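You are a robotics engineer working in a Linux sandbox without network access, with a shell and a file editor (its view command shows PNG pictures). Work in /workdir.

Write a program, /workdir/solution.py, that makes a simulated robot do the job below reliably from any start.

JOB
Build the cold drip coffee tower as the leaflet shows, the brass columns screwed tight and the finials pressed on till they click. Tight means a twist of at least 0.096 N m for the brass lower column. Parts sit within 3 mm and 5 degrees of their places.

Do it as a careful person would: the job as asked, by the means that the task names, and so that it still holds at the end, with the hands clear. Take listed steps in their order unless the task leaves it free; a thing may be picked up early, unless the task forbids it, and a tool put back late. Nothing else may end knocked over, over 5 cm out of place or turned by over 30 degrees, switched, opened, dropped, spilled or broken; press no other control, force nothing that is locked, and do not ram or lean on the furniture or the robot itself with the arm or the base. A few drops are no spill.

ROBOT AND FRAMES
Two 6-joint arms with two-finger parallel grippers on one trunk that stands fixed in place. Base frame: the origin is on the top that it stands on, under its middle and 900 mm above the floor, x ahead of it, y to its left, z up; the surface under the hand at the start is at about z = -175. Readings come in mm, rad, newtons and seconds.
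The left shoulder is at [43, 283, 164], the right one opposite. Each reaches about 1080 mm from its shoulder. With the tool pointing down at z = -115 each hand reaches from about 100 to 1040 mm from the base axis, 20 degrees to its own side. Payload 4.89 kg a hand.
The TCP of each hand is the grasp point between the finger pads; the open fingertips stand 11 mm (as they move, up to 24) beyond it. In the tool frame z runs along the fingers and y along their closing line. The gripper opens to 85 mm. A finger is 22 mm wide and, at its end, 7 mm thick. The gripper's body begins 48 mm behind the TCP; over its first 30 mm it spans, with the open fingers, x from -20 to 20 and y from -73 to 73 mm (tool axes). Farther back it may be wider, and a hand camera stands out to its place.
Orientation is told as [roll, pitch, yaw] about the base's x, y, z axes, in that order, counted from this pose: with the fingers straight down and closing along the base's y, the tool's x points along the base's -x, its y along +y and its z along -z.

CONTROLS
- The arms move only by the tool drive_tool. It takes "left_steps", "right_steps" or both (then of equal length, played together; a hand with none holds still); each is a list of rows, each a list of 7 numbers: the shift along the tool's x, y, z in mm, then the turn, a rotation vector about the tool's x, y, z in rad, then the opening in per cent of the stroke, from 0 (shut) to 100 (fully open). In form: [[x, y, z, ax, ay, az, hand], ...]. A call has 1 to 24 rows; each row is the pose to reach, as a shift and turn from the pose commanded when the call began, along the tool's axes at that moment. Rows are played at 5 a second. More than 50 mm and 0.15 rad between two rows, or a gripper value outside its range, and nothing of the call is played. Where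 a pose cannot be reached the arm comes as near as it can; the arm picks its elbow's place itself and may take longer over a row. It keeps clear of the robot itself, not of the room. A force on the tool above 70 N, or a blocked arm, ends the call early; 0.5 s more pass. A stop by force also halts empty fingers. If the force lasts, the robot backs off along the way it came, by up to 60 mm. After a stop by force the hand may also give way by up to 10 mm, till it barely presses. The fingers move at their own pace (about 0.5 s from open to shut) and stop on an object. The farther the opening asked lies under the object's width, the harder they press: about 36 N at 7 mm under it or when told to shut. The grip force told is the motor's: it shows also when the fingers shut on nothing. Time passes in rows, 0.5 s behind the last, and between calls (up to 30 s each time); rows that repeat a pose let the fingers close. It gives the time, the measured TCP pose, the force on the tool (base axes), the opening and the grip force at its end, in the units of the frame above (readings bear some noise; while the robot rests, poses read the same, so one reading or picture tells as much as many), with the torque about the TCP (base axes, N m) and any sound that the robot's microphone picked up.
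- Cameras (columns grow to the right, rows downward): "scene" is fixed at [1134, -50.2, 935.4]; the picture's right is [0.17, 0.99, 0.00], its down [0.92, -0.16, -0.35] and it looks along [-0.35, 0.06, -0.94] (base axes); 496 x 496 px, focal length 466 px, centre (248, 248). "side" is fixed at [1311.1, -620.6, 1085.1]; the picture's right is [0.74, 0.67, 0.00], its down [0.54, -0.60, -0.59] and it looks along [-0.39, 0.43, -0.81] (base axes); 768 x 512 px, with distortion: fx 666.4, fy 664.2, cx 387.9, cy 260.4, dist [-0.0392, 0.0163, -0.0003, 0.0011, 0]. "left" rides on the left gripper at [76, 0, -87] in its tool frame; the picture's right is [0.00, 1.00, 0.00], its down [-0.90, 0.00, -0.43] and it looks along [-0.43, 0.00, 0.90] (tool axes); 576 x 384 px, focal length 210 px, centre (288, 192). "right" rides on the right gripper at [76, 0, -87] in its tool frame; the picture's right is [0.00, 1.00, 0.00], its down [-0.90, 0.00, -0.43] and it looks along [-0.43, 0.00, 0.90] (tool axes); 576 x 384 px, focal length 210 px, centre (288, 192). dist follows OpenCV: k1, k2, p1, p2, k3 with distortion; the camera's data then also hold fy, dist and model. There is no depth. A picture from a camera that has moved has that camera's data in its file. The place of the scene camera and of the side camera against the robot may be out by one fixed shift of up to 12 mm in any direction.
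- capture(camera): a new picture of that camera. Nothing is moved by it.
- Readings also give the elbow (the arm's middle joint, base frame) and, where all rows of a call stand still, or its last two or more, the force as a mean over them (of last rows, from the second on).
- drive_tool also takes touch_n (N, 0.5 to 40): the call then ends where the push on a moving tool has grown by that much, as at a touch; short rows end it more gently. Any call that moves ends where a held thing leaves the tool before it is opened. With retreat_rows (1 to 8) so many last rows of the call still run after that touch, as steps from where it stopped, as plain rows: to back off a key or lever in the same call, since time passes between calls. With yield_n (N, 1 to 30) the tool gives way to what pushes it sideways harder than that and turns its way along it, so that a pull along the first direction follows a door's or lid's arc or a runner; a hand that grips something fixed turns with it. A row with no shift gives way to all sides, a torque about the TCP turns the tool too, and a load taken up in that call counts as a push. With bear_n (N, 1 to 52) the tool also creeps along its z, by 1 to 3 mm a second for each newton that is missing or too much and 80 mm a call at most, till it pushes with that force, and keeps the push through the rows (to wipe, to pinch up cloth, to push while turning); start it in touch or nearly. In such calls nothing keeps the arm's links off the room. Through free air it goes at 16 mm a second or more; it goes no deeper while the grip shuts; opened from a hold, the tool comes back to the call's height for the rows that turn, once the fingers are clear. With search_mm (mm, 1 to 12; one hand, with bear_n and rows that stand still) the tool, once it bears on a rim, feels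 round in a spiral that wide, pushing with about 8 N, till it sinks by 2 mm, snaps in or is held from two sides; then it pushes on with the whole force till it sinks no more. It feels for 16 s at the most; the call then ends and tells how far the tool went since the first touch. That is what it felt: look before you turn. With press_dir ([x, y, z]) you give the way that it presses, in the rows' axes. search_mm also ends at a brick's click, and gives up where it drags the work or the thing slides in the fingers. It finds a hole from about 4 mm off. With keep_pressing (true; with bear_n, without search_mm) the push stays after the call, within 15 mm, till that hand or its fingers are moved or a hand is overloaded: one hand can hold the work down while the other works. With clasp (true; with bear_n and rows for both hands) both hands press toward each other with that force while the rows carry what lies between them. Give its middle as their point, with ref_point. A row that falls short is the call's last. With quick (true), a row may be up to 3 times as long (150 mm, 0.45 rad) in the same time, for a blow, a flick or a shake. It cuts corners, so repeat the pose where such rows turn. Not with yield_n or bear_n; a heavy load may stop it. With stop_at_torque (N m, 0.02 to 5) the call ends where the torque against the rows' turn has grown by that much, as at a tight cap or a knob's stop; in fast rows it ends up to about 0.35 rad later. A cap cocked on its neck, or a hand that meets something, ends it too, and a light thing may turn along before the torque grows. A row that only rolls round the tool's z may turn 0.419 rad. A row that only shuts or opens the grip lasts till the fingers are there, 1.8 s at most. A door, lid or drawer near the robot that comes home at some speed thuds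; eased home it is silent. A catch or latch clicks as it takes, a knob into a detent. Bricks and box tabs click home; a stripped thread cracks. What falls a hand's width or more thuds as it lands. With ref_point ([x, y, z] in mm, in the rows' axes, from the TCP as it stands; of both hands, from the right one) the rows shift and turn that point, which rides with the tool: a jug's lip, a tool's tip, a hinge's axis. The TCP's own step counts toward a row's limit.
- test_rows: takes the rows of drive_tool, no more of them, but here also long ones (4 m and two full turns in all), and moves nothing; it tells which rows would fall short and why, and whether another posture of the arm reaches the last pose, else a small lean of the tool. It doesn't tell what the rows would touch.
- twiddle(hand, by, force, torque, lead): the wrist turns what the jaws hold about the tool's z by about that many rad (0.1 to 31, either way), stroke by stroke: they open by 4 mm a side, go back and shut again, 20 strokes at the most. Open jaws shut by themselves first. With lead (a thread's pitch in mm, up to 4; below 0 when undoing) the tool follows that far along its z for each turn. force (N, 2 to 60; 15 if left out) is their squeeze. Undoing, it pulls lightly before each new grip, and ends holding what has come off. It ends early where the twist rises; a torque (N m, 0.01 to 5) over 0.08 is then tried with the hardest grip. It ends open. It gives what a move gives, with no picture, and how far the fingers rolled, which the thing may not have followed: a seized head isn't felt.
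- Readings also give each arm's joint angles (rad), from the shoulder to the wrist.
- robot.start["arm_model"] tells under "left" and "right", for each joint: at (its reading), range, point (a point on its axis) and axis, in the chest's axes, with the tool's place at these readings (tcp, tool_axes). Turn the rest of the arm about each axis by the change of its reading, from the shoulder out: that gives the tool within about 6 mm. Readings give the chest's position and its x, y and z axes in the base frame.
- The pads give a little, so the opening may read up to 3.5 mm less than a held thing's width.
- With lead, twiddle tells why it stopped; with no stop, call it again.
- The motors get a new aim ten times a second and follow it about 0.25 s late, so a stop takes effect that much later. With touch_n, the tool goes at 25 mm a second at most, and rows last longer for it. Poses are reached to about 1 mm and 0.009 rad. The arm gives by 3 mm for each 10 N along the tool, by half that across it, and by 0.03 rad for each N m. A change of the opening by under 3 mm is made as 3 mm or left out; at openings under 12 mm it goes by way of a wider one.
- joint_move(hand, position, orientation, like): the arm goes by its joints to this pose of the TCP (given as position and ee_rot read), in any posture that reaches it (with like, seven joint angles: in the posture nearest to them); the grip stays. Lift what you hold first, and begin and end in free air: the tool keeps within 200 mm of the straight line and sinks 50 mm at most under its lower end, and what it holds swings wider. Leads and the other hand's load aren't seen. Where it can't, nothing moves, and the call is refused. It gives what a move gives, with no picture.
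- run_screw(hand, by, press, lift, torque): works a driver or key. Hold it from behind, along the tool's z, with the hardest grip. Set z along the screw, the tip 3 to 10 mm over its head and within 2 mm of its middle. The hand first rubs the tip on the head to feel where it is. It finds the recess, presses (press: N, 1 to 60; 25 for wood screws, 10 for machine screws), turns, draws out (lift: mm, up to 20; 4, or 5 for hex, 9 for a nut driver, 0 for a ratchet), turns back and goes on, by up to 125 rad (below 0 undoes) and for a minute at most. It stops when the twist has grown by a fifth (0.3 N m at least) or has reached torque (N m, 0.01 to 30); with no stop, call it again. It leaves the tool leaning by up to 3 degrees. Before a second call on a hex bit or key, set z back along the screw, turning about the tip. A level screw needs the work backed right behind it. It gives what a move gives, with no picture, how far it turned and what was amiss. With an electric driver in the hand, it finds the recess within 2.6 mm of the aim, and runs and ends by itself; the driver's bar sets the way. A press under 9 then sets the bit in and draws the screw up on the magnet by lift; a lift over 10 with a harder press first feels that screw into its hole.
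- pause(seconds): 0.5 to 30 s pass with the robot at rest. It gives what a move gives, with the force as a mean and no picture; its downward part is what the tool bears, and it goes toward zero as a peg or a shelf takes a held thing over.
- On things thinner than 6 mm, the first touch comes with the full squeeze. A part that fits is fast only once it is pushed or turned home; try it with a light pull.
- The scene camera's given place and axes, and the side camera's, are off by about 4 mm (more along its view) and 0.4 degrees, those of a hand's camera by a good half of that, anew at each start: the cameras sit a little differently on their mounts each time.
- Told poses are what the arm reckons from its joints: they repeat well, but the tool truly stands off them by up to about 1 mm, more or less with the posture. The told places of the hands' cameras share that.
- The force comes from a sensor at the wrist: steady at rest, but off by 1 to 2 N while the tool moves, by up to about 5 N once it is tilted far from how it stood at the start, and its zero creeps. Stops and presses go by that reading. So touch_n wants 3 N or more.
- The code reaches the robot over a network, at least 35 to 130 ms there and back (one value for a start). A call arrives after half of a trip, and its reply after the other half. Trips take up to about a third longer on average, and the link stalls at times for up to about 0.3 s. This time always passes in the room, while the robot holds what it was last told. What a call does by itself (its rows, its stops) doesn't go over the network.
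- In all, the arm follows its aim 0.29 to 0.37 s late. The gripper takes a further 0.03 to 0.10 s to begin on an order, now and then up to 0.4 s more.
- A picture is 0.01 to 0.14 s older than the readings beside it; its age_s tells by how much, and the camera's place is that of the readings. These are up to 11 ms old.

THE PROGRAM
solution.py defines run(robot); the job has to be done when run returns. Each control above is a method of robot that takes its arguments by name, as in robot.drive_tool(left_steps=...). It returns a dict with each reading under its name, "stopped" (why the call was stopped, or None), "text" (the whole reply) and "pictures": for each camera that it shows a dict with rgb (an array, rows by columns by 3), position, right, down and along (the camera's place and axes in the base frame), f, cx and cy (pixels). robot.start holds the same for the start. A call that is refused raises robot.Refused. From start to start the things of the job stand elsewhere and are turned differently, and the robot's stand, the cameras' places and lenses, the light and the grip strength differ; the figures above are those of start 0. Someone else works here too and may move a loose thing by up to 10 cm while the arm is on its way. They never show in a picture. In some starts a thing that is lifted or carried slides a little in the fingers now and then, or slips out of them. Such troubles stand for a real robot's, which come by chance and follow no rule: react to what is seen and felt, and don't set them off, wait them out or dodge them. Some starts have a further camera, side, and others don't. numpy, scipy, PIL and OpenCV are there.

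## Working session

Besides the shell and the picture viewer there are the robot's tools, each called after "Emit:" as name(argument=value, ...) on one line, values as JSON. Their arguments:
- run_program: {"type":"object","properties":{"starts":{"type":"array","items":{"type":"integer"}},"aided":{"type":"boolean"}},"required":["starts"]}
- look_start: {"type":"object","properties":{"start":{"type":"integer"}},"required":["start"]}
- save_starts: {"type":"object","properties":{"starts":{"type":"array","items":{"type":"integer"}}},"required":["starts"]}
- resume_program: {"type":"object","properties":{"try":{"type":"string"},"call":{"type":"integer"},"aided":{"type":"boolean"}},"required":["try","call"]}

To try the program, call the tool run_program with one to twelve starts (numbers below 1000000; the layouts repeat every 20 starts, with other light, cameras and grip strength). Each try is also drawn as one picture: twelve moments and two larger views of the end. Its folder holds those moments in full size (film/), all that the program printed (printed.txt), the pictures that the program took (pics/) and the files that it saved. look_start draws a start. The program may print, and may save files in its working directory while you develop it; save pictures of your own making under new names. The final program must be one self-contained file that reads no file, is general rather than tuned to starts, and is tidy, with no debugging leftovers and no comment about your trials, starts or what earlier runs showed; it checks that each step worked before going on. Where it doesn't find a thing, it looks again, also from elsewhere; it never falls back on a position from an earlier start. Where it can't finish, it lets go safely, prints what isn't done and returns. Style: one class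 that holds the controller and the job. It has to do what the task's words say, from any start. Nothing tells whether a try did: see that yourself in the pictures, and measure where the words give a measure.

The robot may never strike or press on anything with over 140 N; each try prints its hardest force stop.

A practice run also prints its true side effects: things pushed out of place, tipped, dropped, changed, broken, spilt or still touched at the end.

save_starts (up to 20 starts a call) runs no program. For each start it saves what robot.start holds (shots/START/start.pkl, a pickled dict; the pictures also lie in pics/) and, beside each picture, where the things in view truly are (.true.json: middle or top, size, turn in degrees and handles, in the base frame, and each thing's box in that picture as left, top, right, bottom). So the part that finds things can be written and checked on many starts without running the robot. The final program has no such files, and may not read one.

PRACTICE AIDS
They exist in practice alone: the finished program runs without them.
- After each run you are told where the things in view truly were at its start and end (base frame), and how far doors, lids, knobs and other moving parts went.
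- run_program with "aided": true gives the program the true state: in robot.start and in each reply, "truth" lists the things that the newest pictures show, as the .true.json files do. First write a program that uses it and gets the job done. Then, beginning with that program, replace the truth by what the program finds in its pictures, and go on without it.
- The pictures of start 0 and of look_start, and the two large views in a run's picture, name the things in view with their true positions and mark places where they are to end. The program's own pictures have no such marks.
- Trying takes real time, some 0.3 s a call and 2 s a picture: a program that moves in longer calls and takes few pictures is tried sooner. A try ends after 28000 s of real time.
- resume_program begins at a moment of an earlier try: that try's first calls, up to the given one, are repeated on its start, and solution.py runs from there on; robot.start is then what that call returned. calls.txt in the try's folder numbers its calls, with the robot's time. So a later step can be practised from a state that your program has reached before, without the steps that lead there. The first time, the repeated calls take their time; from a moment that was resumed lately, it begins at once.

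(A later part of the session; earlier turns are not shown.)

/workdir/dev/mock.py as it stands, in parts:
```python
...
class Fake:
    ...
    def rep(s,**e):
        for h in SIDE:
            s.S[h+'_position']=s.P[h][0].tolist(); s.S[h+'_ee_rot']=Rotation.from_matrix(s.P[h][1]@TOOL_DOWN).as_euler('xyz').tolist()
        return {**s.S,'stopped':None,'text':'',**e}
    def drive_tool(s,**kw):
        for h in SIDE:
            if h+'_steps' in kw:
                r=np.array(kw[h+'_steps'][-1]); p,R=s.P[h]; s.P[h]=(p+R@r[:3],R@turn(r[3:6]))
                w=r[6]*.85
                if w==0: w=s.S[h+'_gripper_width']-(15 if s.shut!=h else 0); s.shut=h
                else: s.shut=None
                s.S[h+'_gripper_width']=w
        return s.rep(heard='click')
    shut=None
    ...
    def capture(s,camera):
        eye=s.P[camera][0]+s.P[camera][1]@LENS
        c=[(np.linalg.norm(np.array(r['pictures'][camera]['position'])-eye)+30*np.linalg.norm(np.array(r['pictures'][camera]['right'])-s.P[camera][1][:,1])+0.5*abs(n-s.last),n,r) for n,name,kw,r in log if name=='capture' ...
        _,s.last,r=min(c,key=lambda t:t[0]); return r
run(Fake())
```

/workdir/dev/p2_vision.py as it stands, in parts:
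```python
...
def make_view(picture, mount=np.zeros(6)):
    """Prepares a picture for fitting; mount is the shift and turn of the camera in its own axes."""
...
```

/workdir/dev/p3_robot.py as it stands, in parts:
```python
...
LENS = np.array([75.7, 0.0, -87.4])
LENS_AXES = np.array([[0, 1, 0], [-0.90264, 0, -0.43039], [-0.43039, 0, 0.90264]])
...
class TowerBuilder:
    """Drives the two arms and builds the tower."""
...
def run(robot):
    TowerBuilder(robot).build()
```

```bash
cd /workdir; python3 - <<'EOF'
s=open('dev/mock.py').read()
s=s.replace("_,s.last,r=min(c,key=lambda t:t[0]); return r","""_,s.last,r=min(c,key=lambda t:t[0])
        v=make_view(r['pictures'][camera]); R=v.told_axes.T@LENS_AXES; s.P[camera]=(v.told_eye-R@LENS,R)
        return r""")
s=s.replace("'text':''","'text':'t:'").replace("return s.rep(heard='click')","return s.rep(heard='click')")
s=s.replace("run(Fake())","SEATED=99\nTowerBuilder.fasten0=TowerBuilder.fasten\nTowerBuilder.fasten=lambda b,*a:[b.fasten0(*a),True][1]\nTRUSTED=0.0\nrun(Fake())")
open('dev/mock.py','w').write(s)
EOF
timeout 550 python3 dev/mock.py 006_start0 2>&1 | grep -v 'pic #' | grep -v heard | cut -c1-170 | grep -v '^survey' | head -150
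```

```text
right calibrated [-8.940e-01 -1.972e-01 -8.823e-01  1.200e-03 -1.600e-03 -4.000e-04
 -6.985e-01  6.410e-02  8.239e-01  1.100e-03] 0.9059334298118669
left calibrated [ 1.8925e+00  1.8190e-01 -1.6928e+00 -1.4000e-03  3.2000e-03 -4.4000e-03
 -1.7790e+00  2.6000e-03  1.3700e-02 -6.2000e-03] 0.901067615658363
--- step 1 call 22 t 0.0 real 4 cpu 4
pick brass column [ 604.7 -254.9 -170.2] 0.85 yaw 0.0 clear 23.9
  width 17.6
  held [  0.8  -0.5 166.9] was [  0.9   0.  166.9] tilt [ 0.  -0.1  0. ] 0.92
place brass column None 17.6 yaw 0.0 clear inf
  held [ -0.4  -0.6 161.1] was [  0.8  -0.5 166.9] tilt [0. 0. 0.] 0.05
  tower [0.1 0.2 0. ] 0.003 0.9
  part base [ 668.9  -47.4 -174.2] [-0.  0.] 0.877 0.89
  touch False [ 0.  0. -8.] [0.0, 0.0, 0.0]
  twiddle 18 torque asked -8.0
  open 27.599999999999998
  tower [ 0. -0.  0.] -0.001 0.66
  part brass column [ 708.8   -3.7 -154.2] [ 1.5 -2.4] -0.001 0.13
--- step 2 call 41 t 0.0 real 6 cpu 6
pick brass column [ 604.5 -340.1 -170.2] 0.86 yaw 0.0 clear 24.0
  width 17.6
  held [ -0.7   0.2 166.7] was [ -0.6   0.  166.7] tilt [ 0. -0.  0.] 0.91
place brass column None 17.6 yaw 0.0 clear 108.3
  held [ -0.6   0.5 163.2] was [ -0.7   0.2 166.7] tilt [-0. -0.  0.] 0.29
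  tower [-0.4 -1.2  0. ] -0.002 0.58
  part base [ 668.6  -48.6 -174.2] [ 0.1 -0. ] 0.873 0.64
  touch False [ 0.  0. -8.] [0.0, 0.0, 0.0]
  twiddle 18 torque asked -8.0
  open 27.599999999999998
  tower [ 4.2 -3.7  0. ] -0.089 0.35
  part brass column [ 605.8  -38.6 -154.2] [-3.7 -0.4] 0.0 0.52
--- step 3 call 57 t 0.0 real 6 cpu 6
pick brass column [ 604.5 -424.7 -170.2] 0.87 yaw 0.0 clear 46.4
  width 17.6
  held [ 1.000e-01 -4.000e-01  1.663e+02] was [  0.2   0.  166.3] tilt [ 0.  -0.1  0. ] 0.91
place brass column None 17.6 yaw 0.0 clear 106.6
  held [-7.000e-01  1.000e-01  1.628e+02] was [ 1.000e-01 -4.000e-01  1.663e+02] tilt [ 0.  -0.1  0. ] 0.3
  tower [ 3.5 -1.3  0. ] -0.032 0.46
  part base [ 668.9  -47.9 -174.2] [-3.1  2. ] 0.878 0.95
  touch False [-0. -0. -8.] [0.0, 0.0, 0.0]
  twiddle 18 torque asked -8.0
  open 27.599999999999998
  tower [0.1 0.  0. ] 0.001 0.59
  part brass column [ 691.8 -100.4 -154.2] [1.9 3.7] 0.001 0.25
--- step 4 call 73 t 0.0 real 7 cpu 7
pick carafe [ 640.7  337.  -170.2] 0.67 yaw 0.0 clear 40.6
  width 42.0
  held [ -1.3   0.4 111.3] was [ -1.    0.  111.3] tilt [-0.  -0.6  0. ] 0.72
place carafe None 42.0 yaw 0.0 clear 12.8
  held [ -1.1   0.4 103.2] was [ -1.3   0.4 111.3] tilt [-0.  -0.1  0. ] 0.19
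  tower [-0.2 -0.3  0. ] -0.001 0.77
  part base [ 668.7  -48.1 -174.2] [-0.1  0. ] 0.877 0.9
  touch False [ 0. -0. -8.] [0.0, 0.0, 0.0]
  open 52.0
  tower [ 0. -0.  0.] -0.0 0.62
  part carafe [ 664.2  -46.3 -154.2] [-4.6  1.8] -0.0 0.31
--- step 5 call 91 t 0.0 real 9 cpu 9
pick funnel [ 731.6 -370.7 -170.2] 0.95 yaw 0.17 clear 11.9
  width 46.99999999999999
  held [  0.4  -2.1 131.8] was [  0.5   0.  131.8] tilt [-0. -0. -0.] 0.94
place funnel None 46.99999999999999 yaw 0.0 clear 211.2
  held [  1.9  -2.1 149.1] was [  0.4  -2.1 131.8] tilt [ 0. -0. -0.] 0.33
  tower [-0.6 -0.1  0. ] 0.019 0.39
  part carafe [ 666.7  -47.9 -154.2] [-2.   0.2] -0.0 0.1
  touch False [ 0.  0. -8.] [0.0, 0.0, 0.0]
  open 54.99999999999999
  tower [ 0.5 -0.2  0. ] -0.001 0.63
  part funnel [668.1 -45.3 -97.2] [-1.1  3. ] -0.001 0.35
--- step 6 call 107 t 0.0 real 10 cpu 10
pick shelf [ 661.6  195.7 -158.2] 0.95 yaw 0.46 clear 51.1
  width 26.0
  held [  0.  -28.7  58.2] was [ -0.  -28.   58.2] tilt [-0.2  0.2 -0. ] 0.97
place shelf None 26.0 yaw 0.32 clear 212.3
  held [ -0.3 -28.8  61. ] was [  0.  -28.7  58.2] tilt [-0.1  0.  -0.3] 0.25
  tower [ 4.6 -3.9  0. ] -0.053 0.35
  part brass column [ 713.5   -3.6 -154.2] [1.1 1.9] -0.036 0.34
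  part brass column [ 606.6  -40.4 -154.2] [-3.4 -2.2] -0.032 0.46
  part brass column [ 688.1 -106.6 -154.2] [-2. -2.] -0.001 0.0
  touch False [ 0.  0. -8.] [0.0, 0.0, 0.0]
  open 34.0
  tower [1.1 0.4 0. ] -0.024 0.31
  part shelf [668.  -51.9 -59.2] [-1.7 -1.8] 0.896 0.18
--- step 7 call 123 t 0.0 real 10 cpu 11
pick cup [ 714.7  332.8 -170.2] 0.86 yaw 0.0 clear 79.8
  width 54.0
  held [-1.000e-01 -2.000e-01  1.019e+02] was [ -0.2   0.  101.9] tilt [ 0.   0.1 -0. ] 0.92
place cup None 54.0 yaw 0.0 clear 235.9
  held [-0.8  0.  99. ] was [-1.000e-01 -2.000e-01  1.019e+02] tilt [-0.  -0.1  0. ] 0.42
  tower [-1.4  1.2  0. ] 0.004 0.61
  part shelf [669.8 -47.7 -59.2] [1.5 1.3] 0.884 0.52
  touch False [-0.  0. -8.] [0.0, 0.0, 0.0]
  open 64.0
  tower [ 0.2 -0.4  0. ] 0.004 0.48
  part cup [671.7 -48.1 -63.2] [ 1.6 -0. ] 0.004 0.25
--- step 8 call 138 t 0.0 real 11 cpu 11
pick filter [ 819.5 -424.9 -170.2] 0.69 yaw 0.0 clear 40.0
  width 12.0
  held [-2.5  0.4 83.7] was [-2.5  0.  83.7] tilt [ 0. -0.  0.] 0.63
place filter None 12.0 yaw 0.0 clear 206.0
  held [-1.4  0.6 93. ] was [-2.5  0.4 83.7] tilt [-0. -0.  0.] 0.23
  tower [-0.3  0.2  0. ] 0.001 0.55
  part cup [667.6 -46.1 -63.2] [-2.2  1.8] 0.006 0.5
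  touch False [ 0.  0. -8.] [0.0, 0.0, 0.0]
  open 16.0
  tower [ 0.4 -0.2  0. ] 0.002 0.48
  part filter [666.7 -44.8 -46.2] [-1.2  1.5] 0.002 0.47
--- step 9 call 155 t 0.0 real 12 cpu 12
pick spreader [ 819.6 -340.  -170.2] 0.79 yaw 0.0 clear 26.8
  width 14.0
  held [ 0.6 -0.3 74.2] was [ 0.6  0.  74.2] tilt [ 0. -0.  0.] 0.78
place spreader None 14.0 yaw 0.0 clear 217.2
  held [ 1.7 -0.2 78.7] was [ 0.6 -0.3 74.2] tilt [ 0. -0.  0.] 0.21
  tower [-0.3  0.1  0. ] -0.002 0.62
  part cup [667.5 -46.2 -63.2] [-0.1 -0. ] 0.006 0.67
  touch False [ 0.  0. -8.] [0.0, 0.0, 0.0]
  open 24.0
  tower [ 0.7 -0.5  0. ] -0.0 0.46
  part spreader [665.8 -47.1 -10.2] [-2.4 -0.4] -0.0 0.38
--- step 10 call 170 t 0.0 real 12 cpu 12
pick black column [ 674.6 -254.9 -170.2] 0.93 yaw 0.0 clear 24.0
  width 17.6
  held [ 6.  -0.1 69.5] was [14.9  0.  69.5] tilt [0.  0.1 0. ] 0.21
place black column None 17.6 yaw 0.0 clear 24.1
  held [15.9 -0.2 84.3] was [14.9  0.  69.5] tilt [-0. -0.  0.] 0.34
  tower [ 2.9 -4.4  0. ] -0.073 0.25
  part brass column [ 710.2   -6.2 -154.2] [-1.  -1.5] -0.026 0.52
  touch False [-0. -0. -8.] [0.0, 0.0, 0.0]
  open 27.599999999999998
  tower [ 1.1 -0.   0. ] 0.0 0.23
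  part black column [712.1  -3.7 -51.2] [2.  2.6] 0.0 0.2
--- step 11 call 185 t 0.0 real 13 cpu 13
pick black column [ 674.2 -339.7 -170.2] 0.95 yaw 0.0 clear 24.1
  width 17.6
  held [ 6.9 -0.  69.7] was [15.7  0.  69.7] tilt [-0.  0.  0.] 0.24
place black column None 17.6 yaw -0.09 clear 10.8
  held [16.7 -0.2 81.1] was [15.7  0.  69.7] tilt [-0.  0. -0.] 0.33
  tower [ 0.1 -0.3  0. ] -0.01 0.62
  part brass column [ 609.4  -38.8 -154.2] [3.4 1.5] -0.033 0.86
  touch False [-0.  0. -8.] [0.0, 0.0, 0.0]
  open 27.599999999999998
  tower [-2.   0.7  0. ] 0.035 0.46
  part black column [608.4 -43.1 -51.2] [ 1.4 -2.9] 0.035 0.49
--- step 12 call 200 t 0.0 real 13 cpu 13
pick black column [ 674.4 -424.7 -170.2] 0.94 yaw 0.0 clear 110.3
  width 17.6
  held [ -1.9   0.8 148.8] was [ -1.8   0.  148.8] tilt [-0. -0. -0.] 0.97
place black column None 17.6 yaw 0.0 clear 112.6
  held [ -1.    0.5 151.3] was [ -1.9   0.8 148.8] tilt [ 0.   0.1 -0. ] 0.23
  tower [ 2.  -0.8  0. ] -0.025 0.47
  part brass column [ 690.  -104.6 -154.2] [ 0.  -0.2] 0.009 0.71
  touch False [ 0. -0. -8.] [0.0, 0.0, 0.0]
```

Emit:
run_program(starts=[1,2], aided=true)

```text
start 1: the program ran to its end; ended at 289 s after 81 calls; force stops 0; side effects: none; picture: runs/009_start1/film.png
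truly, at the start (base frame, mm): coffee tower base middle [684.0, -48.0, -159.0], turned -22.0 degrees; small coffee carafe middle [611.0, 328.0, -138.0], turned 88.0 degrees; carafe funnel middle [729.0, -420.0, -161.0], turned 137.0 degrees; black upper column middle [675.0, -425.0, -122.0], turned 90.0 degrees; black upper column middle [675.0, -340.0, -122.0], turned 90.0 degrees; black upper column middle [675.0, -255.0, -122.0], turned 90.0 degrees; walnut tower shelf middle [622.0, 188.0, -155.0], turned 88.0 degrees; walnut tower shelf middle [770.0, 293.0, -155.0], turned 88.0 degrees; amber grounds cup middle [686.0, 326.0, -141.0], turned 88.0 degrees; white filter disc middle [820.0, -425.0, -155.0], turned 90.0 degrees; steel drip spreader middle [820.0, -340.0, -159.0], turned 90.0 degrees; blue water chamber middle [751.0, 154.0, -136.0], turned 88.0 degrees; red drip valve middle [824.0, 151.0, -149.0], turned 88.0 degrees; walnut chamber lid middle [820.0, -255.0, -158.0], turned 90.0 degrees; brass lower column middle [605.0, -425.0, -113.0], turned 90.0 degrees; brass lower column middle [605.0, -340.0, -113.0], turned 90.0 degrees
truly, at the end (base frame, mm): coffee tower base middle [684.0, -47.0, -159.0], turned -23.0 degrees; small coffee carafe middle [611.0, 328.0, -138.0], turned 88.0 degrees; carafe funnel middle [729.0, -420.0, -161.0], turned 137.0 degrees; black upper column middle [675.0, -425.0, -122.0], turned 90.0 degrees; black upper column middle [675.0, -340.0, -122.0], turned 90.0 degrees; black upper column middle [675.0, -255.0, -122.0], turned 90.0 degrees; walnut tower shelf middle [622.0, 188.0, -155.0], turned 88.0 degrees; walnut tower shelf middle [770.0, 293.0, -155.0], turned 88.0 degrees; amber grounds cup middle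 [686.0, 326.0, -141.0], turned 88.0 degrees; white filter disc middle [820.0, -425.0, -155.0], turned 90.0 degrees; steel drip spreader middle [820.0, -340.0, -159.0], turned 90.0 degrees; blue water chamber middle [751.0, 154.0, -136.0], turned 88.0 degrees; red drip valve middle [824.0, 151.0, -149.0], turned 88.0 degrees; walnut chamber lid middle [820.0, -255.0, -158.0], turned 90.0 degrees; brass lower column middle [624.0, -55.0, -97.0], turned 87.0 degrees; brass lower column middle [707.0, 8.0, -97.0], turned 95.0 degrees
umn', [674.8, -424.3], 0.91), ('black column', [674.2, -254.5], 0.91), ('funnel', [728.8, -419.0], 0.96), ('spreader', [819.7, -338.9], 0.89), ('filter', [819.6, -423.7], 0.87), ('black column', [674.5, -339.5], 0.77), ('lid', [819.0, -253.8], 0.81), ('finial', [749.3, -249.3], 0.81), ('finial', [749.5, -359.1], 0.8), ('finial', [708.3, -325.3], 0.72)]
      pic #73
survey right [('black column', [674.4, -254.8], 0.92), ('funnel', [728.8, -419.5], 0.98), ('black column', [674.9, -424.8], 0.9), ('black column', [674.7, -339.9], 0.85), ('finial', [749.4, -249.4], 0.9), ('spreader', [819.8, -339.2], 0.89), ('finial', [708.6, -325.6], 0.84), ('lid', [819.4, -254.4], 0.82), ('filter', [819.8, -424.3], 0.82), ('finial', [749.7, -359.5], 0.8)]
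      pic #75
survey right [('black column', [675.2, -254.5], 0.88), ('lid', [819.7, -253.9], 0.84), ('finial', [709.2, -325.1], 0.83), ('finial', [749.9, -249.2], 0.79)]
      pic #77
survey right [('black column', [674.4, -253.5], 0.91), ('black column', [674.5, -339.0], 0.89), ('black column', [674.8, -424.1], 0.87), ('finial', [749.6, -248.2], 0.82), ('spreader', [819.8, -338.4], 0.79), ('finial', [749.9, -358.5], 0.78), ('funnel', [728.7, -418.7], 0.87), ('filter', [820.0, -423.3], 0.74), ('finial', [708.5, -324.6], 0.73)]
      pic #79
survey right [('funnel', [729.2, -419.4], 0.98), ('lid', [819.3, -254.4], 0.89), ('finial', [708.9, -325.8], 0.86), ('finial', [749.9, -359.5], 0.86), ('spreader', [819.7, -339.6], 0.84), ('finial', [749.6, -249.8], 0.81), ('filter', [819.8, -424.4], 0.75)]
      pic #81
survey right [('black column', [674.4, -338.8], 0.91), ('black column', [674.3, -253.9], 0.9), ('black column', [674.4, -423.4], 0.88), ('lid', [818.9, -253.4], 0.85), ('finial', [708.4, -324.8], 0.82), ('finial', [749.4, -358.5], 0.85), ('finial', [749.4, -248.8], 0.84)]
Traceback (most recent call last):
  File "solution.py", line 1020, in run
    b.build()
    ~~~~~~~^^
  File "solution.py", line 978, in build
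    self.fit(step)
    ~~~~~~~~^^^^^^
  File "solution.py", line 1017, in fit
    return old(*a, **k)
  File "solution.py", line 967, in fit
    if self.pick(hand, step[0]) and self.place(hand, step):
       ~~~~~~~~~^^^^^^^^^^^^^^^
  File "solution.py", line 829, in pick
    item = self.find(hand, kind)
  File "solution.py", line 764, in find
    raise RuntimeError(f"no {kind} is to be seen")
RuntimeError: no brass column is to be seen
--- end call 81 real 411 Fri Jan  1 20:13:39 2027 Fri Jan  1 20:20:30 2027

start 2: the program ran to its end; ended at 764 s after 353 calls; force stops 0; side effects: ct finial2 is still touched; picture: runs/009_start2/film.png
truly, at the start (base frame, mm): coffee tower base middle [715.0, -118.0, -159.0], turned 165.0 degrees; small coffee carafe middle [648.0, 239.0, -138.0], turned 88.0 degrees; carafe funnel middle [732.0, -552.0, -161.0], turned 94.0 degrees; black upper column middle [675.0, -525.0, -122.0], turned 90.0 degrees; black upper column middle [675.0, -440.0, -122.0], turned 90.0 degrees; black upper column middle [675.0, -355.0, -122.0], turned 90.0 degrees; walnut tower shelf middle [659.0, 99.0, -155.0], turned 88.0 degrees; walnut tower shelf middle [807.0, 205.0, -155.0], turned 88.0 degrees; amber grounds cup middle [723.0, 237.0, -141.0], turned 88.0 degrees; white filter disc middle [820.0, -525.0, -155.0], turned 90.0 degrees; steel drip spreader middle [820.0, -440.0, -159.0], turned 90.0 degrees; blue water chamber middle [788.0, 65.0, -136.0], turned 88.0 degrees; red drip valve middle [861.0, 63.0, -149.0], turned 88.0 degrees; walnut chamber lid middle [820.0, -355.0, -158.0], turned 90.0 degrees; brass lower column middle [605.0, -525.0, -113.0], turned 90.0 degrees; brass lower column middle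 [605.0, -440.0, -113.0], turned 90.0 degrees
truly, at the end (base frame, mm): coffee tower base middle [715.0, -119.0, -159.0], turned 165.0 degrees; small coffee carafe middle [715.0, -120.0, -122.0], turned 104.0 degrees; carafe funnel middle [715.0, -119.0, -88.0], turned 95.0 degrees; black upper column middle [673.0, -76.0, -3.0], turned 80.0 degrees; black upper column middle [773.0, -103.0, -3.0], turned 90.0 degrees; black upper column middle [700.0, -177.0, -3.0], turned 123.0 degrees; walnut tower shelf middle [705.0, -108.0, -56.0], turned 45.0 degrees; walnut tower shelf middle [704.0, -109.0, 32.0], turned 45.0 degrees; amber grounds cup middle [717.0, -118.0, -36.0], turned 89.0 degrees; white filter disc middle [718.0, -118.0, -32.0], turned 90.0 degrees; steel drip spreader middle [716.0, -119.0, -1.0], turned 90.0 degrees; blue water chamber middle [788.0, 65.0, -136.0], turned 88.0 degrees; red drip valve middle [861.0, 63.0, -149.0], turned 88.0 degrees; walnut chamber lid middle [820.0, -355.0, -158.0], turned 90.0 degrees; brass lower column middle [673.0, -77.0, -97.0], turned 96.0 degrees; brass lower column middle [773.0, -103.0, -97.0], turned 97.0 degrees
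ss [ 0.3 -0.1 -0.4] [ -1.8   0.3 -16. ] [-0.004 -0.007  0.955] [0.0, -2.6, 30.0] 
     press [ 0.5 -0.1 -0.5] [ -2.1   0.4 -18. ] [-0.003 -0.005  0.96 ] [-1.2, -2.3, 35.6] 
     press [ 0.4  0.1 -0.4] [ -2.6   0.5 -20. ] [-0.005 -0.005  0.96 ] [-0.9, -4.3, 38.1] 
     press [ 0.3  0.1 -0.5] [ -3.    0.4 -22. ] [-0.005 -0.003  0.96 ] [-0.1, -4.1, 41.7] 
     press [ 0.4  0.1 -0.5] [ -3.3   0.3 -24. ] [-0.005 -0.005  0.96 ] [-1.3, -4.0, 46.0] 
place finial None 18.7 yaw 1.05 clear 0.7
      pic #336
  held [-0.7 -0.3 22.4] was [-0.8 -0.3 22.6] tilt [ 0. -0. -0.] 0.78
  tower [0.1 0.  0. ] -0.0 0.71
  part black column [ 699.7 -177.2  -51.1] [ 0.1 -0.1] -0.002 0.61
  touch True [ 1.1 -0.1  0.9] [-0.1, -0.3, 0.3]
     press [0. 0. 0.] [0. 0. 0.] [-0.003 -0.002  1.044] [-0.1, -0.3, 0.3] 
     press [ 0.   0.1 -0.1] [ 0.  0. -2.] [-0.002 -0.002  1.044] [-0.7, -0.2, 4.3] 
     press [-0.4  0.1 -0.2] [ 0.  -0.1 -4. ] [-0.002 -0.003  1.044] [-0.9, 0.4, 8.1] 
     press [ 0.3 -0.2 -0.2] [ 0.4 -0.2 -6. ] [ 0.    -0.004  1.044] [-1.9, 0.8, 13.0] 
     press [ 0.   0.1 -0.2] [ 0.1  0.  -8. ] [-0.003 -0.002  1.046] [-2.4, 0.8, 15.6] 
     press [ 0.   0.2 -0.3] [  0.1  -0.1 -10. ] [-0.003 -0.002  1.046] [-2.8, 0.1, 19.9] 
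     press [ 0.3  0.  -0.3] [  0.1  -0.3 -12. ] [ 0.    -0.003  1.046] [-3.9, 0.8, 24.1] 
     press [ 0.5  0.  -0.3] [ -0.2  -0.3 -14. ] [ 0.    -0.003  1.039] [-5.1, 0.3, 29.3] 
     press [ 0.   0.3 -0.3] [ -0.7  -0.3 -16. ] [-0.009 -0.002  1.04 ] [-4.9, -0.5, 33.1] 
     press [ 0.3 -0.1 -0.4] [ -0.7  -0.6 -18. ] [ 0.002 -0.004  1.049] [-4.6, 0.4, 36.7] 
     press [ 0.3  0.1 -0.4] [ -1.   -0.5 -20. ] [-0.003 -0.002  1.044] [-6.5, -0.2, 41.3] 
     press [ 0.4  0.1 -0.4] [ -1.3  -0.6 -22. ] [-0.002 -0.004  1.042] [-7.0, -0.6, 45.4] 
     press [ 0.1  0.  -0.5] [ -1.7  -0.7 -24. ] [-0.003 -0.005  1.042] [-6.6, 0.1, 49.5] 
Traceback (most recent call last):
  File "solution.py", line 1020, in run
    b.build()
    ~~~~~~~^^
  File "solution.py", line 978, in build
    self.fit(step)
    ~~~~~~~~^^^^^^
  File "solution.py", line 1017, in fit
    return old(*a, **k)
  File "solution.py", line 967, in fit
    if self.pick(hand, step[0]) and self.place(hand, step):
                                    ~~~~~~~~~~^^^^^^^^^^^^
  File "solution.py", line 948, in place
    raise RuntimeError(f"the {kind} does not go into its place")
RuntimeError: the finial does not go into its place
--- end call 353 real 1854 Fri Jan  1 20:13:35 2027 Fri Jan  1 20:44:29 2027
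```

```bash
cd /workdir; grep -v 'pic #' runs/009_start1/printed.txt | cut -c1-200 | head -60; echo ======; grep -v 'pic #' runs/009_start2/printed.txt | cut -c1-160 | head -215
```

```text
right calibrated [-1.5287e+00  1.1728e+00 -1.0107e+00 -4.0000e-04 -4.1000e-03 -1.1000e-03
 -4.2460e-01 -9.6820e-01  2.2550e-01  9.0000e-04] 0.9149855907780979
left calibrated [-7.578e-01 -7.075e-01  8.350e-02  1.500e-03 -2.900e-03 -2.000e-04
  7.700e-02 -4.146e-01 -6.208e-01  1.100e-03] 0.8972701149425287
--- step 1 call 22 t 39.0 real 50 cpu 4
survey right [('brass column', [605.2, -424.6], 0.91), ('brass column', [604.5, -255.0], 0.89), ('black column', [675.0, -424.3], 0.89), ('brass column', [604.8, -340.0], 0.86), ('funnel', [728.9, -41
pick brass column [ 604.3 -255.  -170.8] 0.85 yaw 0.0 clear 23.9
  width 17.9
  held [ 0.3 -0.5 84.6] was [ 0.3  0.  84.6] tilt [ 0.  -0.1  0. ] 0.85
      #33 drive_tool ['heard: thud', 'stopped in row 16 (right hand): the held thing left the tool; the commanded pose is now the measured one']
place brass column stopped in row 16 (right hand): the held thing left the tool; the commanded pose is now the measured one 0.0 yaw 0.0 clear inf
survey right [('brass column', [605.0, -424.8], 0.91), ('black column', [674.9, -424.7], 0.91), ('funnel', [729.0, -419.5], 0.95), ('brass column', [604.7, -340.0], 0.85), ('black column', [674.8, -33
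pick brass column [ 604.5 -339.8 -170.8] 0.83 yaw 0.0 clear 23.8
  width 17.9
  held [ 0.3 -0.4 85.1] was [ 0.4  0.  85.1] tilt [0.  0.1 0. ] 0.96
place brass column None 17.9 yaw 0.0 clear inf
  held [ 1.  -0.5 84.4] was [ 0.3 -0.4 85.1] tilt [-0. -0.  0.] 0.94
  tower [-0.4 -0.5  0. ] 0.001 0.87
  part base [ 683.3  -48.1 -174.8] [0. 0.] 1.184 0.87
  touch True [-0.3  0.3  3.3] [-0.2, -0.6, 0.7]
  twiddle 17.977 None 0.3
      #48 twiddle ['stopped: the twist at the wrist rose to the torque asked for']
  twiddle 0.663 the twist at the wrist rose to the torque asked for 0.4
  open 27.7
  tower [-0.1  0.5  0. ] -0.004 0.91
  part brass column [ 706.     7.6 -154.8] [-0.  -0.3] -0.004 0.89
--- step 2 call 52 t 164.8 real 224 cpu 8
pick brass column [ 604.6 -424.5 -170.8] 0.85 yaw 0.0 clear 46.3
  width 17.9
  held [ 0.3 -0.4 85.4] was [-0.   0.  85.4] tilt [ 0. -0.  0.] 0.69
place brass column None 17.5 yaw 0.0 clear 59.8
  held [ 1.2 -0.5 84.3] was [ 0.3 -0.4 85.4] tilt [-0.  -0.1  0. ] 0.74
  tower [0.2 0.5 0. ] 0.004 0.9
  part base [ 683.4  -47.1 -174.8] [ 0. -0.] 1.182 0.89
  touch True [-0.9 -0.5  3.9] [-2.4, -4.2, -0.4]
  twiddle 17.977 None 0.8
      #65 twiddle ['stopped: the twist at the wrist rose to the torque asked for']
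  twiddle 0.681 the twist at the wrist rose to the torque asked for 0.5
  open 27.0
  tower [-0.4 -0.4  0. ] -0.004 0.9
  part brass column [ 623.7  -55.3 -154.8] [0.2 0. ] -0.004 0.91
--- step 3 call 69 t 268.4 real 379 cpu 8
survey right [('black column', [674.8, -424.3], 0.91), ('black column', [674.2, -254.5], 0.91), ('funnel', [728.8, -419.0], 0.96), ('spreader', [819.7, -338.9], 0.89), ('filter', [819.6, -423.7], 0.87
survey right [('black column', [674.4, -254.8], 0.92), ('funnel', [728.8, -419.5], 0.98), ('black column', [674.9, -424.8], 0.9), ('black column', [674.7, -339.9], 0.85), ('finial', [749.4, -249.4], 0
survey right [('black column', [675.2, -254.5], 0.88), ('lid', [819.7, -253.9], 0.84), ('finial', [709.2, -325.1], 0.83), ('finial', [749.9, -249.2], 0.79)]
survey right [('black column', [674.4, -253.5], 0.91), ('black column', [674.5, -339.0], 0.89), ('black column', [674.8, -424.1], 0.87), ('finial', [749.6, -248.2], 0.82), ('spreader', [819.8, -338.4]
survey right [('funnel', [729.2, -419.4], 0.98), ('lid', [819.3, -254.4], 0.89), ('finial', [708.9, -325.8], 0.86), ('finial', [749.9, -359.5], 0.86), ('spreader', [819.7, -339.6], 0.84), ('finial', [
survey right [('black column', [674.4, -338.8], 0.91), ('black column', [674.3, -253.9], 0.9), ('black column', [674.4, -423.4], 0.88), ('lid', [818.9, -253.4], 0.85), ('finial', [708.4, -324.8], 0.82
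Traceback (most recent call last):
  File "solution.py", line 1020, in run
    b.build()
    ~~~~~~~^^
  File "solution.py", line 978, in build
    self.fit(step)
    ~~~~~~~~^^^^^^
  File "solution.py", line 1017, in fit
    return old(*a, **k)
  File "solution.py", line 967, in fit
    if self.pick(hand, step[0]) and self.place(hand, step):
       ~~~~~~~~~^^^^^^^^^^^^^^^
======
right calibrated [ 0.3638 -1.8468  1.7778  0.0026  0.0022 -0.0072  0.054   0.2745  0.9144
 -0.0116] 0.829041487839771
left calibrated [-9.7960e-01 -6.1540e-01 -1.8507e+00  1.0000e-03 -0.0000e+00 -1.4000e-03
  3.3650e-01 -7.1020e-01 -8.7070e-01 -1.7000e-03] 0.8871540099361249
--- step 1 call 22 t 39.5 real 51 cpu 4
survey right [('brass column', [604.6, -440.3], 0.86), ('brass column', [604.8, -525.8], 0.81), ('brass column', [604.7, -355.5], 0.82), ('black column', [674.7
pick brass column [ 604.3 -355.4 -170.1] 0.78 yaw 0.0 clear 23.8
  width 17.9
  held [ 0.4  0.2 85.4] was [ 0.4  0.  85.4] tilt [-0.  -0.2  0. ] 0.76
place brass column None 17.9 yaw 0.0 clear inf
  held [-0.4  0.  86.2] was [ 0.4  0.2 85.4] tilt [0.  0.1 0. ] 0.83
  tower [ 0.3 -0.6  0. ] 0.003 0.84
  part base [ 715.2 -118.9 -174.1] [0. 0.] -1.827 0.84
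  touch True [-0.3 -0.3  2.1] [-0.3, -0.1, 0.3]
  twiddle 18.151 None -0.8
      #38 twiddle ['stopped: the twist at the wrist rose to the torque asked for']
  twiddle 0.506 the twist at the wrist rose to the torque asked for -1.1
  open 27.6
  tower [-0.4 -0.3  0. ] -0.009 0.85
  part brass column [ 698.9 -177.3 -154.1] [-0.1 -0.3] -0.009 0.86
--- step 2 call 42 t 150.3 real 203 cpu 6
pick brass column [ 604.5 -440.1 -170.1] 0.76 yaw 0.0 clear 24.5
  width 17.9
  held [ 0.3 -0.1 85.3] was [ 0.1  0.  85.3] tilt [ 0. -0.  0.] 0.62
place brass column None 17.9 yaw 0.0 clear 54.5
  held [ 0.5 -0.1 85.2] was [ 0.3 -0.1 85.3] tilt [ 0. -0.  0.] 0.87
  tower [-0.1 -0.1  0. ] 0.008 0.73
  part base [ 714.5 -119.4 -174.1] [-0.1 -0.1] -1.831 0.69
  touch True [ 0.1 -0.6  2.7] [-0.3, 0.1, 0.8]
  twiddle 18.151 None -0.3
      #55 twiddle ['stopped: the twist at the wrist rose to the torque asked for']
  twiddle 0.332 the twist at the wrist rose to the torque asked for -0.1
  open 27.6
  tower [ 0.2 -0.   0. ] -0.004 0.83
  part brass column [ 772.5 -104.1 -154.1] [-0.2 -0.1] -0.004 0.78
--- step 3 call 59 t 253.7 real 347 cpu 7
pick brass column [ 604.4 -525.3 -170.1] 0.77 yaw 0.0 clear 46.1
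  width 17.9
  held [ 0.6 -0.1 84.4] was [ 0.3  0.  84.4] tilt [ 0.  -0.2  0. ] 0.6
place brass column None 17.9 yaw 0.0 clear 39.7
  held [ 0.4 -0.3 84.6] was [ 0.6 -0.1 84.4] tilt [-0.  -0.1 -0. ] 0.76
  tower [-0.  -0.3  0. ] 0.003 0.88
  part base [ 714.8 -119.8 -174.1] [ 0.1 -0. ] -1.826 0.9
  touch True [0.6 0.2 2.8] [-0.4, 0.5, 0.6]
  twiddle 17.977 None -1.1
      #72 twiddle ['stopped: the twist at the wrist rose to the torque asked for']
  twiddle 0.506 the twist at the wrist rose to the torque asked for -1.3
  open 27.6
  tower [0.1 0.9 0. ] -0.005 0.85
  part brass column [ 672.6  -76.9 -154.1] [ 0.1 -0.4] -0.005 0.82
--- step 4 call 76 t 362.4 real 503 cpu 7
survey left [('carafe', [647.4, 239.2], 0.9), ('shelf', [673.6, 99.1], 0.94), ('shelf', [820.8, 205.0], 0.9), ('chamber', [787.6, 65.6], 0.82), ('valve', [860.2
pick carafe [ 646.8  239.1 -170.1] 0.78 yaw 0.0 clear 41.7
  width 41.6
  held [-0.7  0.2 77.8] was [ 0.   0.  77.8] tilt [-0.  -0.7  0. ] 0.82
place carafe None 41.6 yaw 0.26 clear 6.5
  held [-0.7  0.2 77.2] was [-0.7  0.2 77.8] tilt [-0.  -0.3  0. ] 0.91
  tower [-0.5  0.1  0. ] 0.001 0.91
  part base [ 714.  -119.1 -174.1] [-0.3 -0.3] -1.833 0.9
  touch True [ 0.9 -0.3  0.6] [-0.4, 0.0, 1.4]
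  open 52.0
  tower [ 0.2 -0.1  0. ] 0.003 0.8
  part carafe [ 714.4 -119.4 -154.1] [ 0.1 -0.2] 0.003 0.75
--- step 5 call 94 t 390.3 real 548 cpu 10
pick funnel [ 731.2 -552.4 -170.1] 0.81 yaw 0.26 clear 13.1
  width 46.8
  held [ 0.6 -0.2 32.1] was [ 0.4  0.  32.1] tilt [-0.   0.2 -0. ] 0.84
place funnel None 46.8 yaw 0.26 clear 10.2
  held [ 0.1 -0.2 32.5] was [ 0.6 -0.2 32.1] tilt [ 0.  -0.1 -0. ] 0.77
  tower [ 0.1 -0.3  0. ] -0.003 0.81
  part carafe [ 714.4 -119.9 -154.1] [-0.1 -0.1] -0.0 0.68
  touch True [ 0.5 -0.2 -0.4] [0.6, 0.0, 1.2]
  open 55.6
  tower [ 0.2 -0.2  0. ] -0.001 0.79
  part funnel [ 715.2 -120.   -97.1] [0.6 0. ] -0.001 0.77
--- step 6 call 110 t 416.0 real 585 cpu 10
pick shelf [ 672.8   98.5 -158.1] 0.81 yaw 0.5 clear 51.1
  width 23.9
  held [  0.4 -27.5  23.4] was [  0.1 -28.   23.4] tilt [-0.6  0.4  0.1] 0.83
place shelf None 23.9 yaw -0.26 clear 73.0
  held [  0.1 -27.6  24. ] was [  0.4 -27.5  23.4] tilt [0.2 0.  0.1] 0.73
  tower [-0.2  0.9  0. ] 0.006 0.83
  part brass column [ 699.4 -176.5 -154.1] [0.  0.1] 0.0 0.91
  part brass column [ 770.3 -104.8 -154.1] [-2. -2.] 0.001 0.0
  part brass column [ 672.2  -76.7 -154.1] [ 0.1 -0.1] 0.001 0.66
  touch True [ 0.5 -0.1 -0.1] [-1.0, -0.4, 1.5]
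  open 34.1
  tower [-0.1  0.3  0. ] -0.004 0.74
  part shelf [ 714.5 -118.2  -59.1] [0.  0.1] 0.261 0.74
--- step 7 call 126 t 439.6 real 622 cpu 11
pick cup [ 722.2  237.  -170.1] 0.79 yaw 0.0 clear 80.3
  width 52.5
  held [-0.   0.1 57.6] was [-0.1  0.  57.6] tilt [ 0.  -0.1 -0. ] 0.79
place cup None 52.5 yaw 0.0 clear 58.5
  held [ 0.2  0.1 58.2] was [-0.   0.1 57.6] tilt [ 0.   0.4 -0. ] 0.95
  tower [ 0.1 -0.7  0. ] -0.0 0.7
  part shelf [ 714.5 -118.8  -59.1] [-0.1  0. ] 0.263 0.57
  touch True [ 1.1  0.4 -2.2] [-0.1, -0.3, 1.2]
  open 64.5
  tower [-0.   0.1  0. ] -0.002 0.69
  part cup [ 714.7 -118.4  -63.1] [0.2 0.3] -0.002 0.61
--- step 8 call 141 t 462.1 real 656 cpu 11
pick filter [ 819.4 -525.3 -170.1] 0.75 yaw 0.0 clear 40.6
  width 12.0
  held [-0.2 -0.2 44.9] was [-0.7  0.  44.9] tilt [0. 0. 0.] 0.66
place filter None 12.0 yaw 0.0 clear 51.1
  held [ 0.8 -0.3 42.9] was [-0.2 -0.2 44.9] tilt [ 0. -0.  0.] 0.74
  tower [ 0.2 -0.4  0. ] 0.007 0.7
  part cup [ 715.  -118.8  -63.1] [0.1 0.1] 0.005 0.84
  touch True [ 1.  -0.4  0.5] [0.3, -0.1, 0.8]
  open 15.6
  tower [-0.1  0.   0. ] -0.004 0.64
  part filter [ 716.4 -118.7  -46.1] [1.6 0. ] -0.004 0.77
--- step 9 call 158 t 489.5 real 702 cpu 12
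pick spreader [ 819.4 -440.3 -170.1] 0.74 yaw 0.0 clear 27.3
  width 14.0
  held [ 0.2 -0.2 35.7] was [ 0.1  0.  35.7] tilt [ 0.  0. -0.] 0.7
place spreader None 14.0 yaw 0.0 clear 63.5
  held [ 0.2 -0.3 35.5] was [ 0.2 -0.2 35.7] tilt [0.  0.1 0. ] 0.73
  tower [ 0.3 -0.1  0. ] 0.002 0.66
  part cup [ 715.3 -118.8  -63.1] [0.2 0.1] 0.003 0.77
  touch True [ 1.1 -1.  -1.7] [-0.3, -0.2, 0.4]
  open 23.7
  tower [-0.2 -0.2  0. ] -0.002 0.66
  part spreader [ 715.  -119.3  -10.1] [-0.1 -0.3] -0.002 0.75
--- step 10 call 173 t 511.7 real 739 cpu 12
pick black column [ 674.5 -355.  -170.1] 0.82 yaw 0.0 clear 23.5
  width 17.9
  held [-0.1  0.1 71.4] was [-0.3  0.  71.4] tilt [-0.  -0.1 -0. ] 0.77
place black column None 17.9 yaw 0.61 clear 12.1
  held [-0.9  0.1 72.6] was [-0.1  0.1 71.4] tilt [ 0.   0.1 -0. ] 0.8
  tower [0.3 0.1 0. ] -0.005 0.66
  part brass column [ 699.6 -177.1 -154.1] [0.2 0.1] -0.007 0.77
  touch True [ 0.   0.2 -1.4] [0.3, -0.8, 0.8]
  open 27.6
  tower [-0.1 -0.4  0. ] -0.008 0.67
  part black column [ 698.5 -177.3  -51.1] [-0.5  0.1] -0.008 0.83
--- step 11 call 188 t 535.2 real 775 cpu 13
pick black column [ 674.4 -440.4 -170.1] 0.73 yaw 0.0 clear 24.3
  width 17.9
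  held [ 0.2 -0.  71.1] was [ 0.   0.  71.1] tilt [-0.  -0.2 -0. ] 0.73
place black column None 17.9 yaw 0.0 clear 19.3
  held [ 0.  -0.1 71.6] was [ 0.2 -0.  71.1] tilt [-0.   0.1 -0. ] 0.9
  tower [0.9 0.2 0. ] -0.001 0.61
  part brass column [ 772.3 -104.5 -154.1] [-1.5  0.4] -0.016 0.5
  touch True [-0.  -0.1 -0.7] [0.3, 0.3, 1.0]
  open 27.6
  tower [-0.4 -0.1  0. ] 0.006 0.71
  part black column [ 772.4 -104.2  -51.1] [0.6 0.1] 0.006 0.92
--- step 12 call 203 t 559.3 real 817 cpu 13
pick black column [ 674.2 -525.1 -170.1] 0.87 yaw 0.0 clear 110.3
  width 17.9
  held [ 0.3 -0.2 71.7] was [ 0.5  0.  71.7] tilt [-0.  -0.2 -0. ] 0.68
place black column None 17.9 yaw -0.17 clear 12.4
  held [ 0.1 -0.3 72.2] was [ 0.3 -0.2 71.7] tilt [ 0.   0.1 -0. ] 0.88
  tower [-0.4 -0.2  0. ] 0.004 0.76
  part brass column [ 672.4  -77.4 -154.1] [-0.5  0.3] -0.006 0.8
  touch True [ 0.4 -0.5 -0.6] [-0.7, 0.8, 0.6]
  open 27.6
  tower [-0.2  0.2  0. ] 0.0 0.73
  part black column [672.2 -77.2 -51.1] [-0.1  0.1] 0.0 0.7
--- step 13 call 218 t 585.0 real 859 cpu 14
pick shelf [ 821.   204.3 -158.1] 0.87 yaw 0.5 clear 68.1
  width 23.9
  held [  0.3 -27.5  23.3] was [  0.4 -28.   23.3] tilt [-0.6  0.4 -0.1] 0.86
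place shelf None 23.9 yaw -0.26 clear 64.6
  held [  0.  -27.7  23.8] was [  0.3 -27.5  23.3] tilt [0.1 0.  0.1] 0.87
  tower [-0.1  1.1  0. ] 0.007 0.8
  part black column [ 699.  -176.2  -51.1] [-0.1  0.1] 0.007 0.82
  part black column [ 769.5 -104.4  -51.1] [-2. -2.] 0.017 0.0
  part black column [672.1 -77.1 -51.1] [ 0.3 -0.8] 0.007 0.58
  touch True [ 0.6 -0.4 -0.4] [-0.1, -0.3, 0.6]
  open 34.1
  tower [-0.1  0.2  0. ] -0.006 0.78
  part shelf [ 714.2 -118.4   28.9] [ 0.1 -0. ] 0.265 0.78
--- step 14 call 234 t 610.4 real 902 cpu 15
pick finial [ 749.6 -350.4 -170.1] 0.81 yaw 0.7 clear 10.4
  width 18.7
  held [ 0.  -0.1 28.6] was [-0.7  0.  28.6] tilt [ 0.  -0.1 -0. ] 0.79
place finial None 18.7 yaw 0.0 clear 19.9
  held [-0.  -0.2 28.6] was [ 0.  -0.1 28.6] tilt [-0.  -0.1 -0. ] 0.82
  tower [ 0.4 -1.1  0. ] -0.003 0.68
  part black column [ 698.7 -176.9  -51.1] [-0.2  0.1] -0.001 0.64
  touch True [ 0.2 -1.1  1.6] [-0.4, -0.3, 0.7]
     press [0. 0. 0.] [0. 0. 0.] [ 0.004  0.    -0.008] [-0.4, -0.3, 0.7] 
     press [ 0.2  0.1 -0.1] [ 0.  0. -2.] [ 0.004 -0.002 -0.008] [-0.7, -0.1, 4.9] 
     press [ 0.8  0.2 -0.4] [-0.2 -0.1 -4. ] [ 0.004 -0.002 -0.008] [-0.7, -0.6, 9.2] 
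     press [-0.1 -0.2 -0.2] [-1.  -0.3 -6. ] [ 0.004 -0.005 -0.009] [0.5, 0.3, 11.7] 
     press [ 0.4  0.3 -0.3] [-0.9 -0.1 -8. ] [ 0.    -0.002 -0.009] [-0.3, -1.1, 16.7] 
     press [ 0.2  0.1 -1.6] [ -1.3  -0.4 -10. ] [ 0.002 -0.003 -0.009] [-0.1, 0.5, 17.6] 
     press [ 0.4 -0.3 -2.6] [ -1.5  -0.5 -12. ] [0.007 0.    0.   ] [0.1, 0.8, 17.8] 
     press [ 0.   0.2 -4.5] [ -1.9  -0.2 -14. ] [ 0.005  0.    -0.009] [0.0, -1.0, 19.5] 
     press [ 0.3  0.  -4.5] [ -1.9  -0.4 -16. ] [ 0.005  0.    -0.009] [0.0, -0.6, 22.6] 
     press [ 0.3  0.3 -5.7] [ -2.2  -0.4 -18. ] [ 0.002  0.    -0.009] [-0.9, -0.3, 24.1] 
place finial None 18.7 yaw 0.0 clear 20.2
  held [-0.9 -0.2 24.6] was [-0.  -0.2 28.6] tilt [ 0. -0. -0.] 0.78
  tower [-0.1 -0.   0. ] -0.001 0.71
  part black column [ 698.6 -177.   -51.1] [ 0.1 -0. ] -0.003 0.67
  touch True [ 0.8 -0.3  0.2] [0.1, -0.2, 0.8]
     press [0. 0. 0.] [0. 0. 0.] [0. 0. 0.] [0.1, -0.2, 0.8] 
     press [ 0.3  0.  -0.1] [ 0.  0. -2.] [ 0.    -0.002  0.   ] [-0.2, -0.1, 4.5] 
     press [ 0.2 -0.1 -0.2] [-0.3  0.  -4. ] [ 0.002 -0.004  0.   ] [-0.3, -0.2, 8.4] 
     press [ 0.2  0.4 -0.2] [-0.5  0.1 -6. ] [-0.002 -0.002  0.   ] [-0.1, -0.6, 12.5] 
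     press [ 0.7  0.  -0.4] [-0.7 -0.3 -8. ] [ 0.    -0.002  0.   ] [-1.1, -0.1, 16.3] 
     press [ 0.6  0.1 -0.5] [ -1.4  -0.3 -10. ] [0.005 0.    0.   ] [-0.4, -1.1, 20.9] 
     press [ 0.3 -0.3 -0.5] [ -2.   -0.4 -12. ] [ 0.004 -0.004  0.   ] [0.3, 0.0, 22.5] 
     press [ 0.1  0.1 -0.4] [ -2.3  -0.1 -14. ] [-0.002  0.     0.   ] [0.2, -0.5, 26.3] 
     press [ 0.   0.1 -1.7] [ -2.4  -0.2 -16. ] [-0.002  0.     0.   ] [0.1, -0.9, 27.6] 
     press [ 0.3  0.1 -1.8] [ -2.4  -0.3 -18. ] [0. 0. 0.] [-0.9, -1.2, 32.7] 
     press [ 0.1 -0.1 -1.8] [ -2.7  -0.4 -20. ] [ 0.    -0.002  0.   ] [-1.0, -1.0, 36.9] 
     press [ 0.2  0.  -1.9] [ -2.8  -0.3 -22. ] [ 0.    -0.002  0.   ] [-1.6, -1.9, 40.0] 
     press [ 0.3  0.  -1.9] [ -3.   -0.3 -24. ] [ 0.    -0.003  0.   ] [-2.6, -1.9, 44.8] 
     press [ 0.5 -0.1 -2.1] [ -3.3  -0.3 -26. ] [-0.002  0.002  0.002] [-2.9, -2.2, 49.0] 
place finial None 18.7 yaw 0.0 clear 4.1
  held [-0.9 -0.2 22.9] was [-0.9 -0.2 24.6] tilt [ 0.  -0.1 -0. ] 0.69
```

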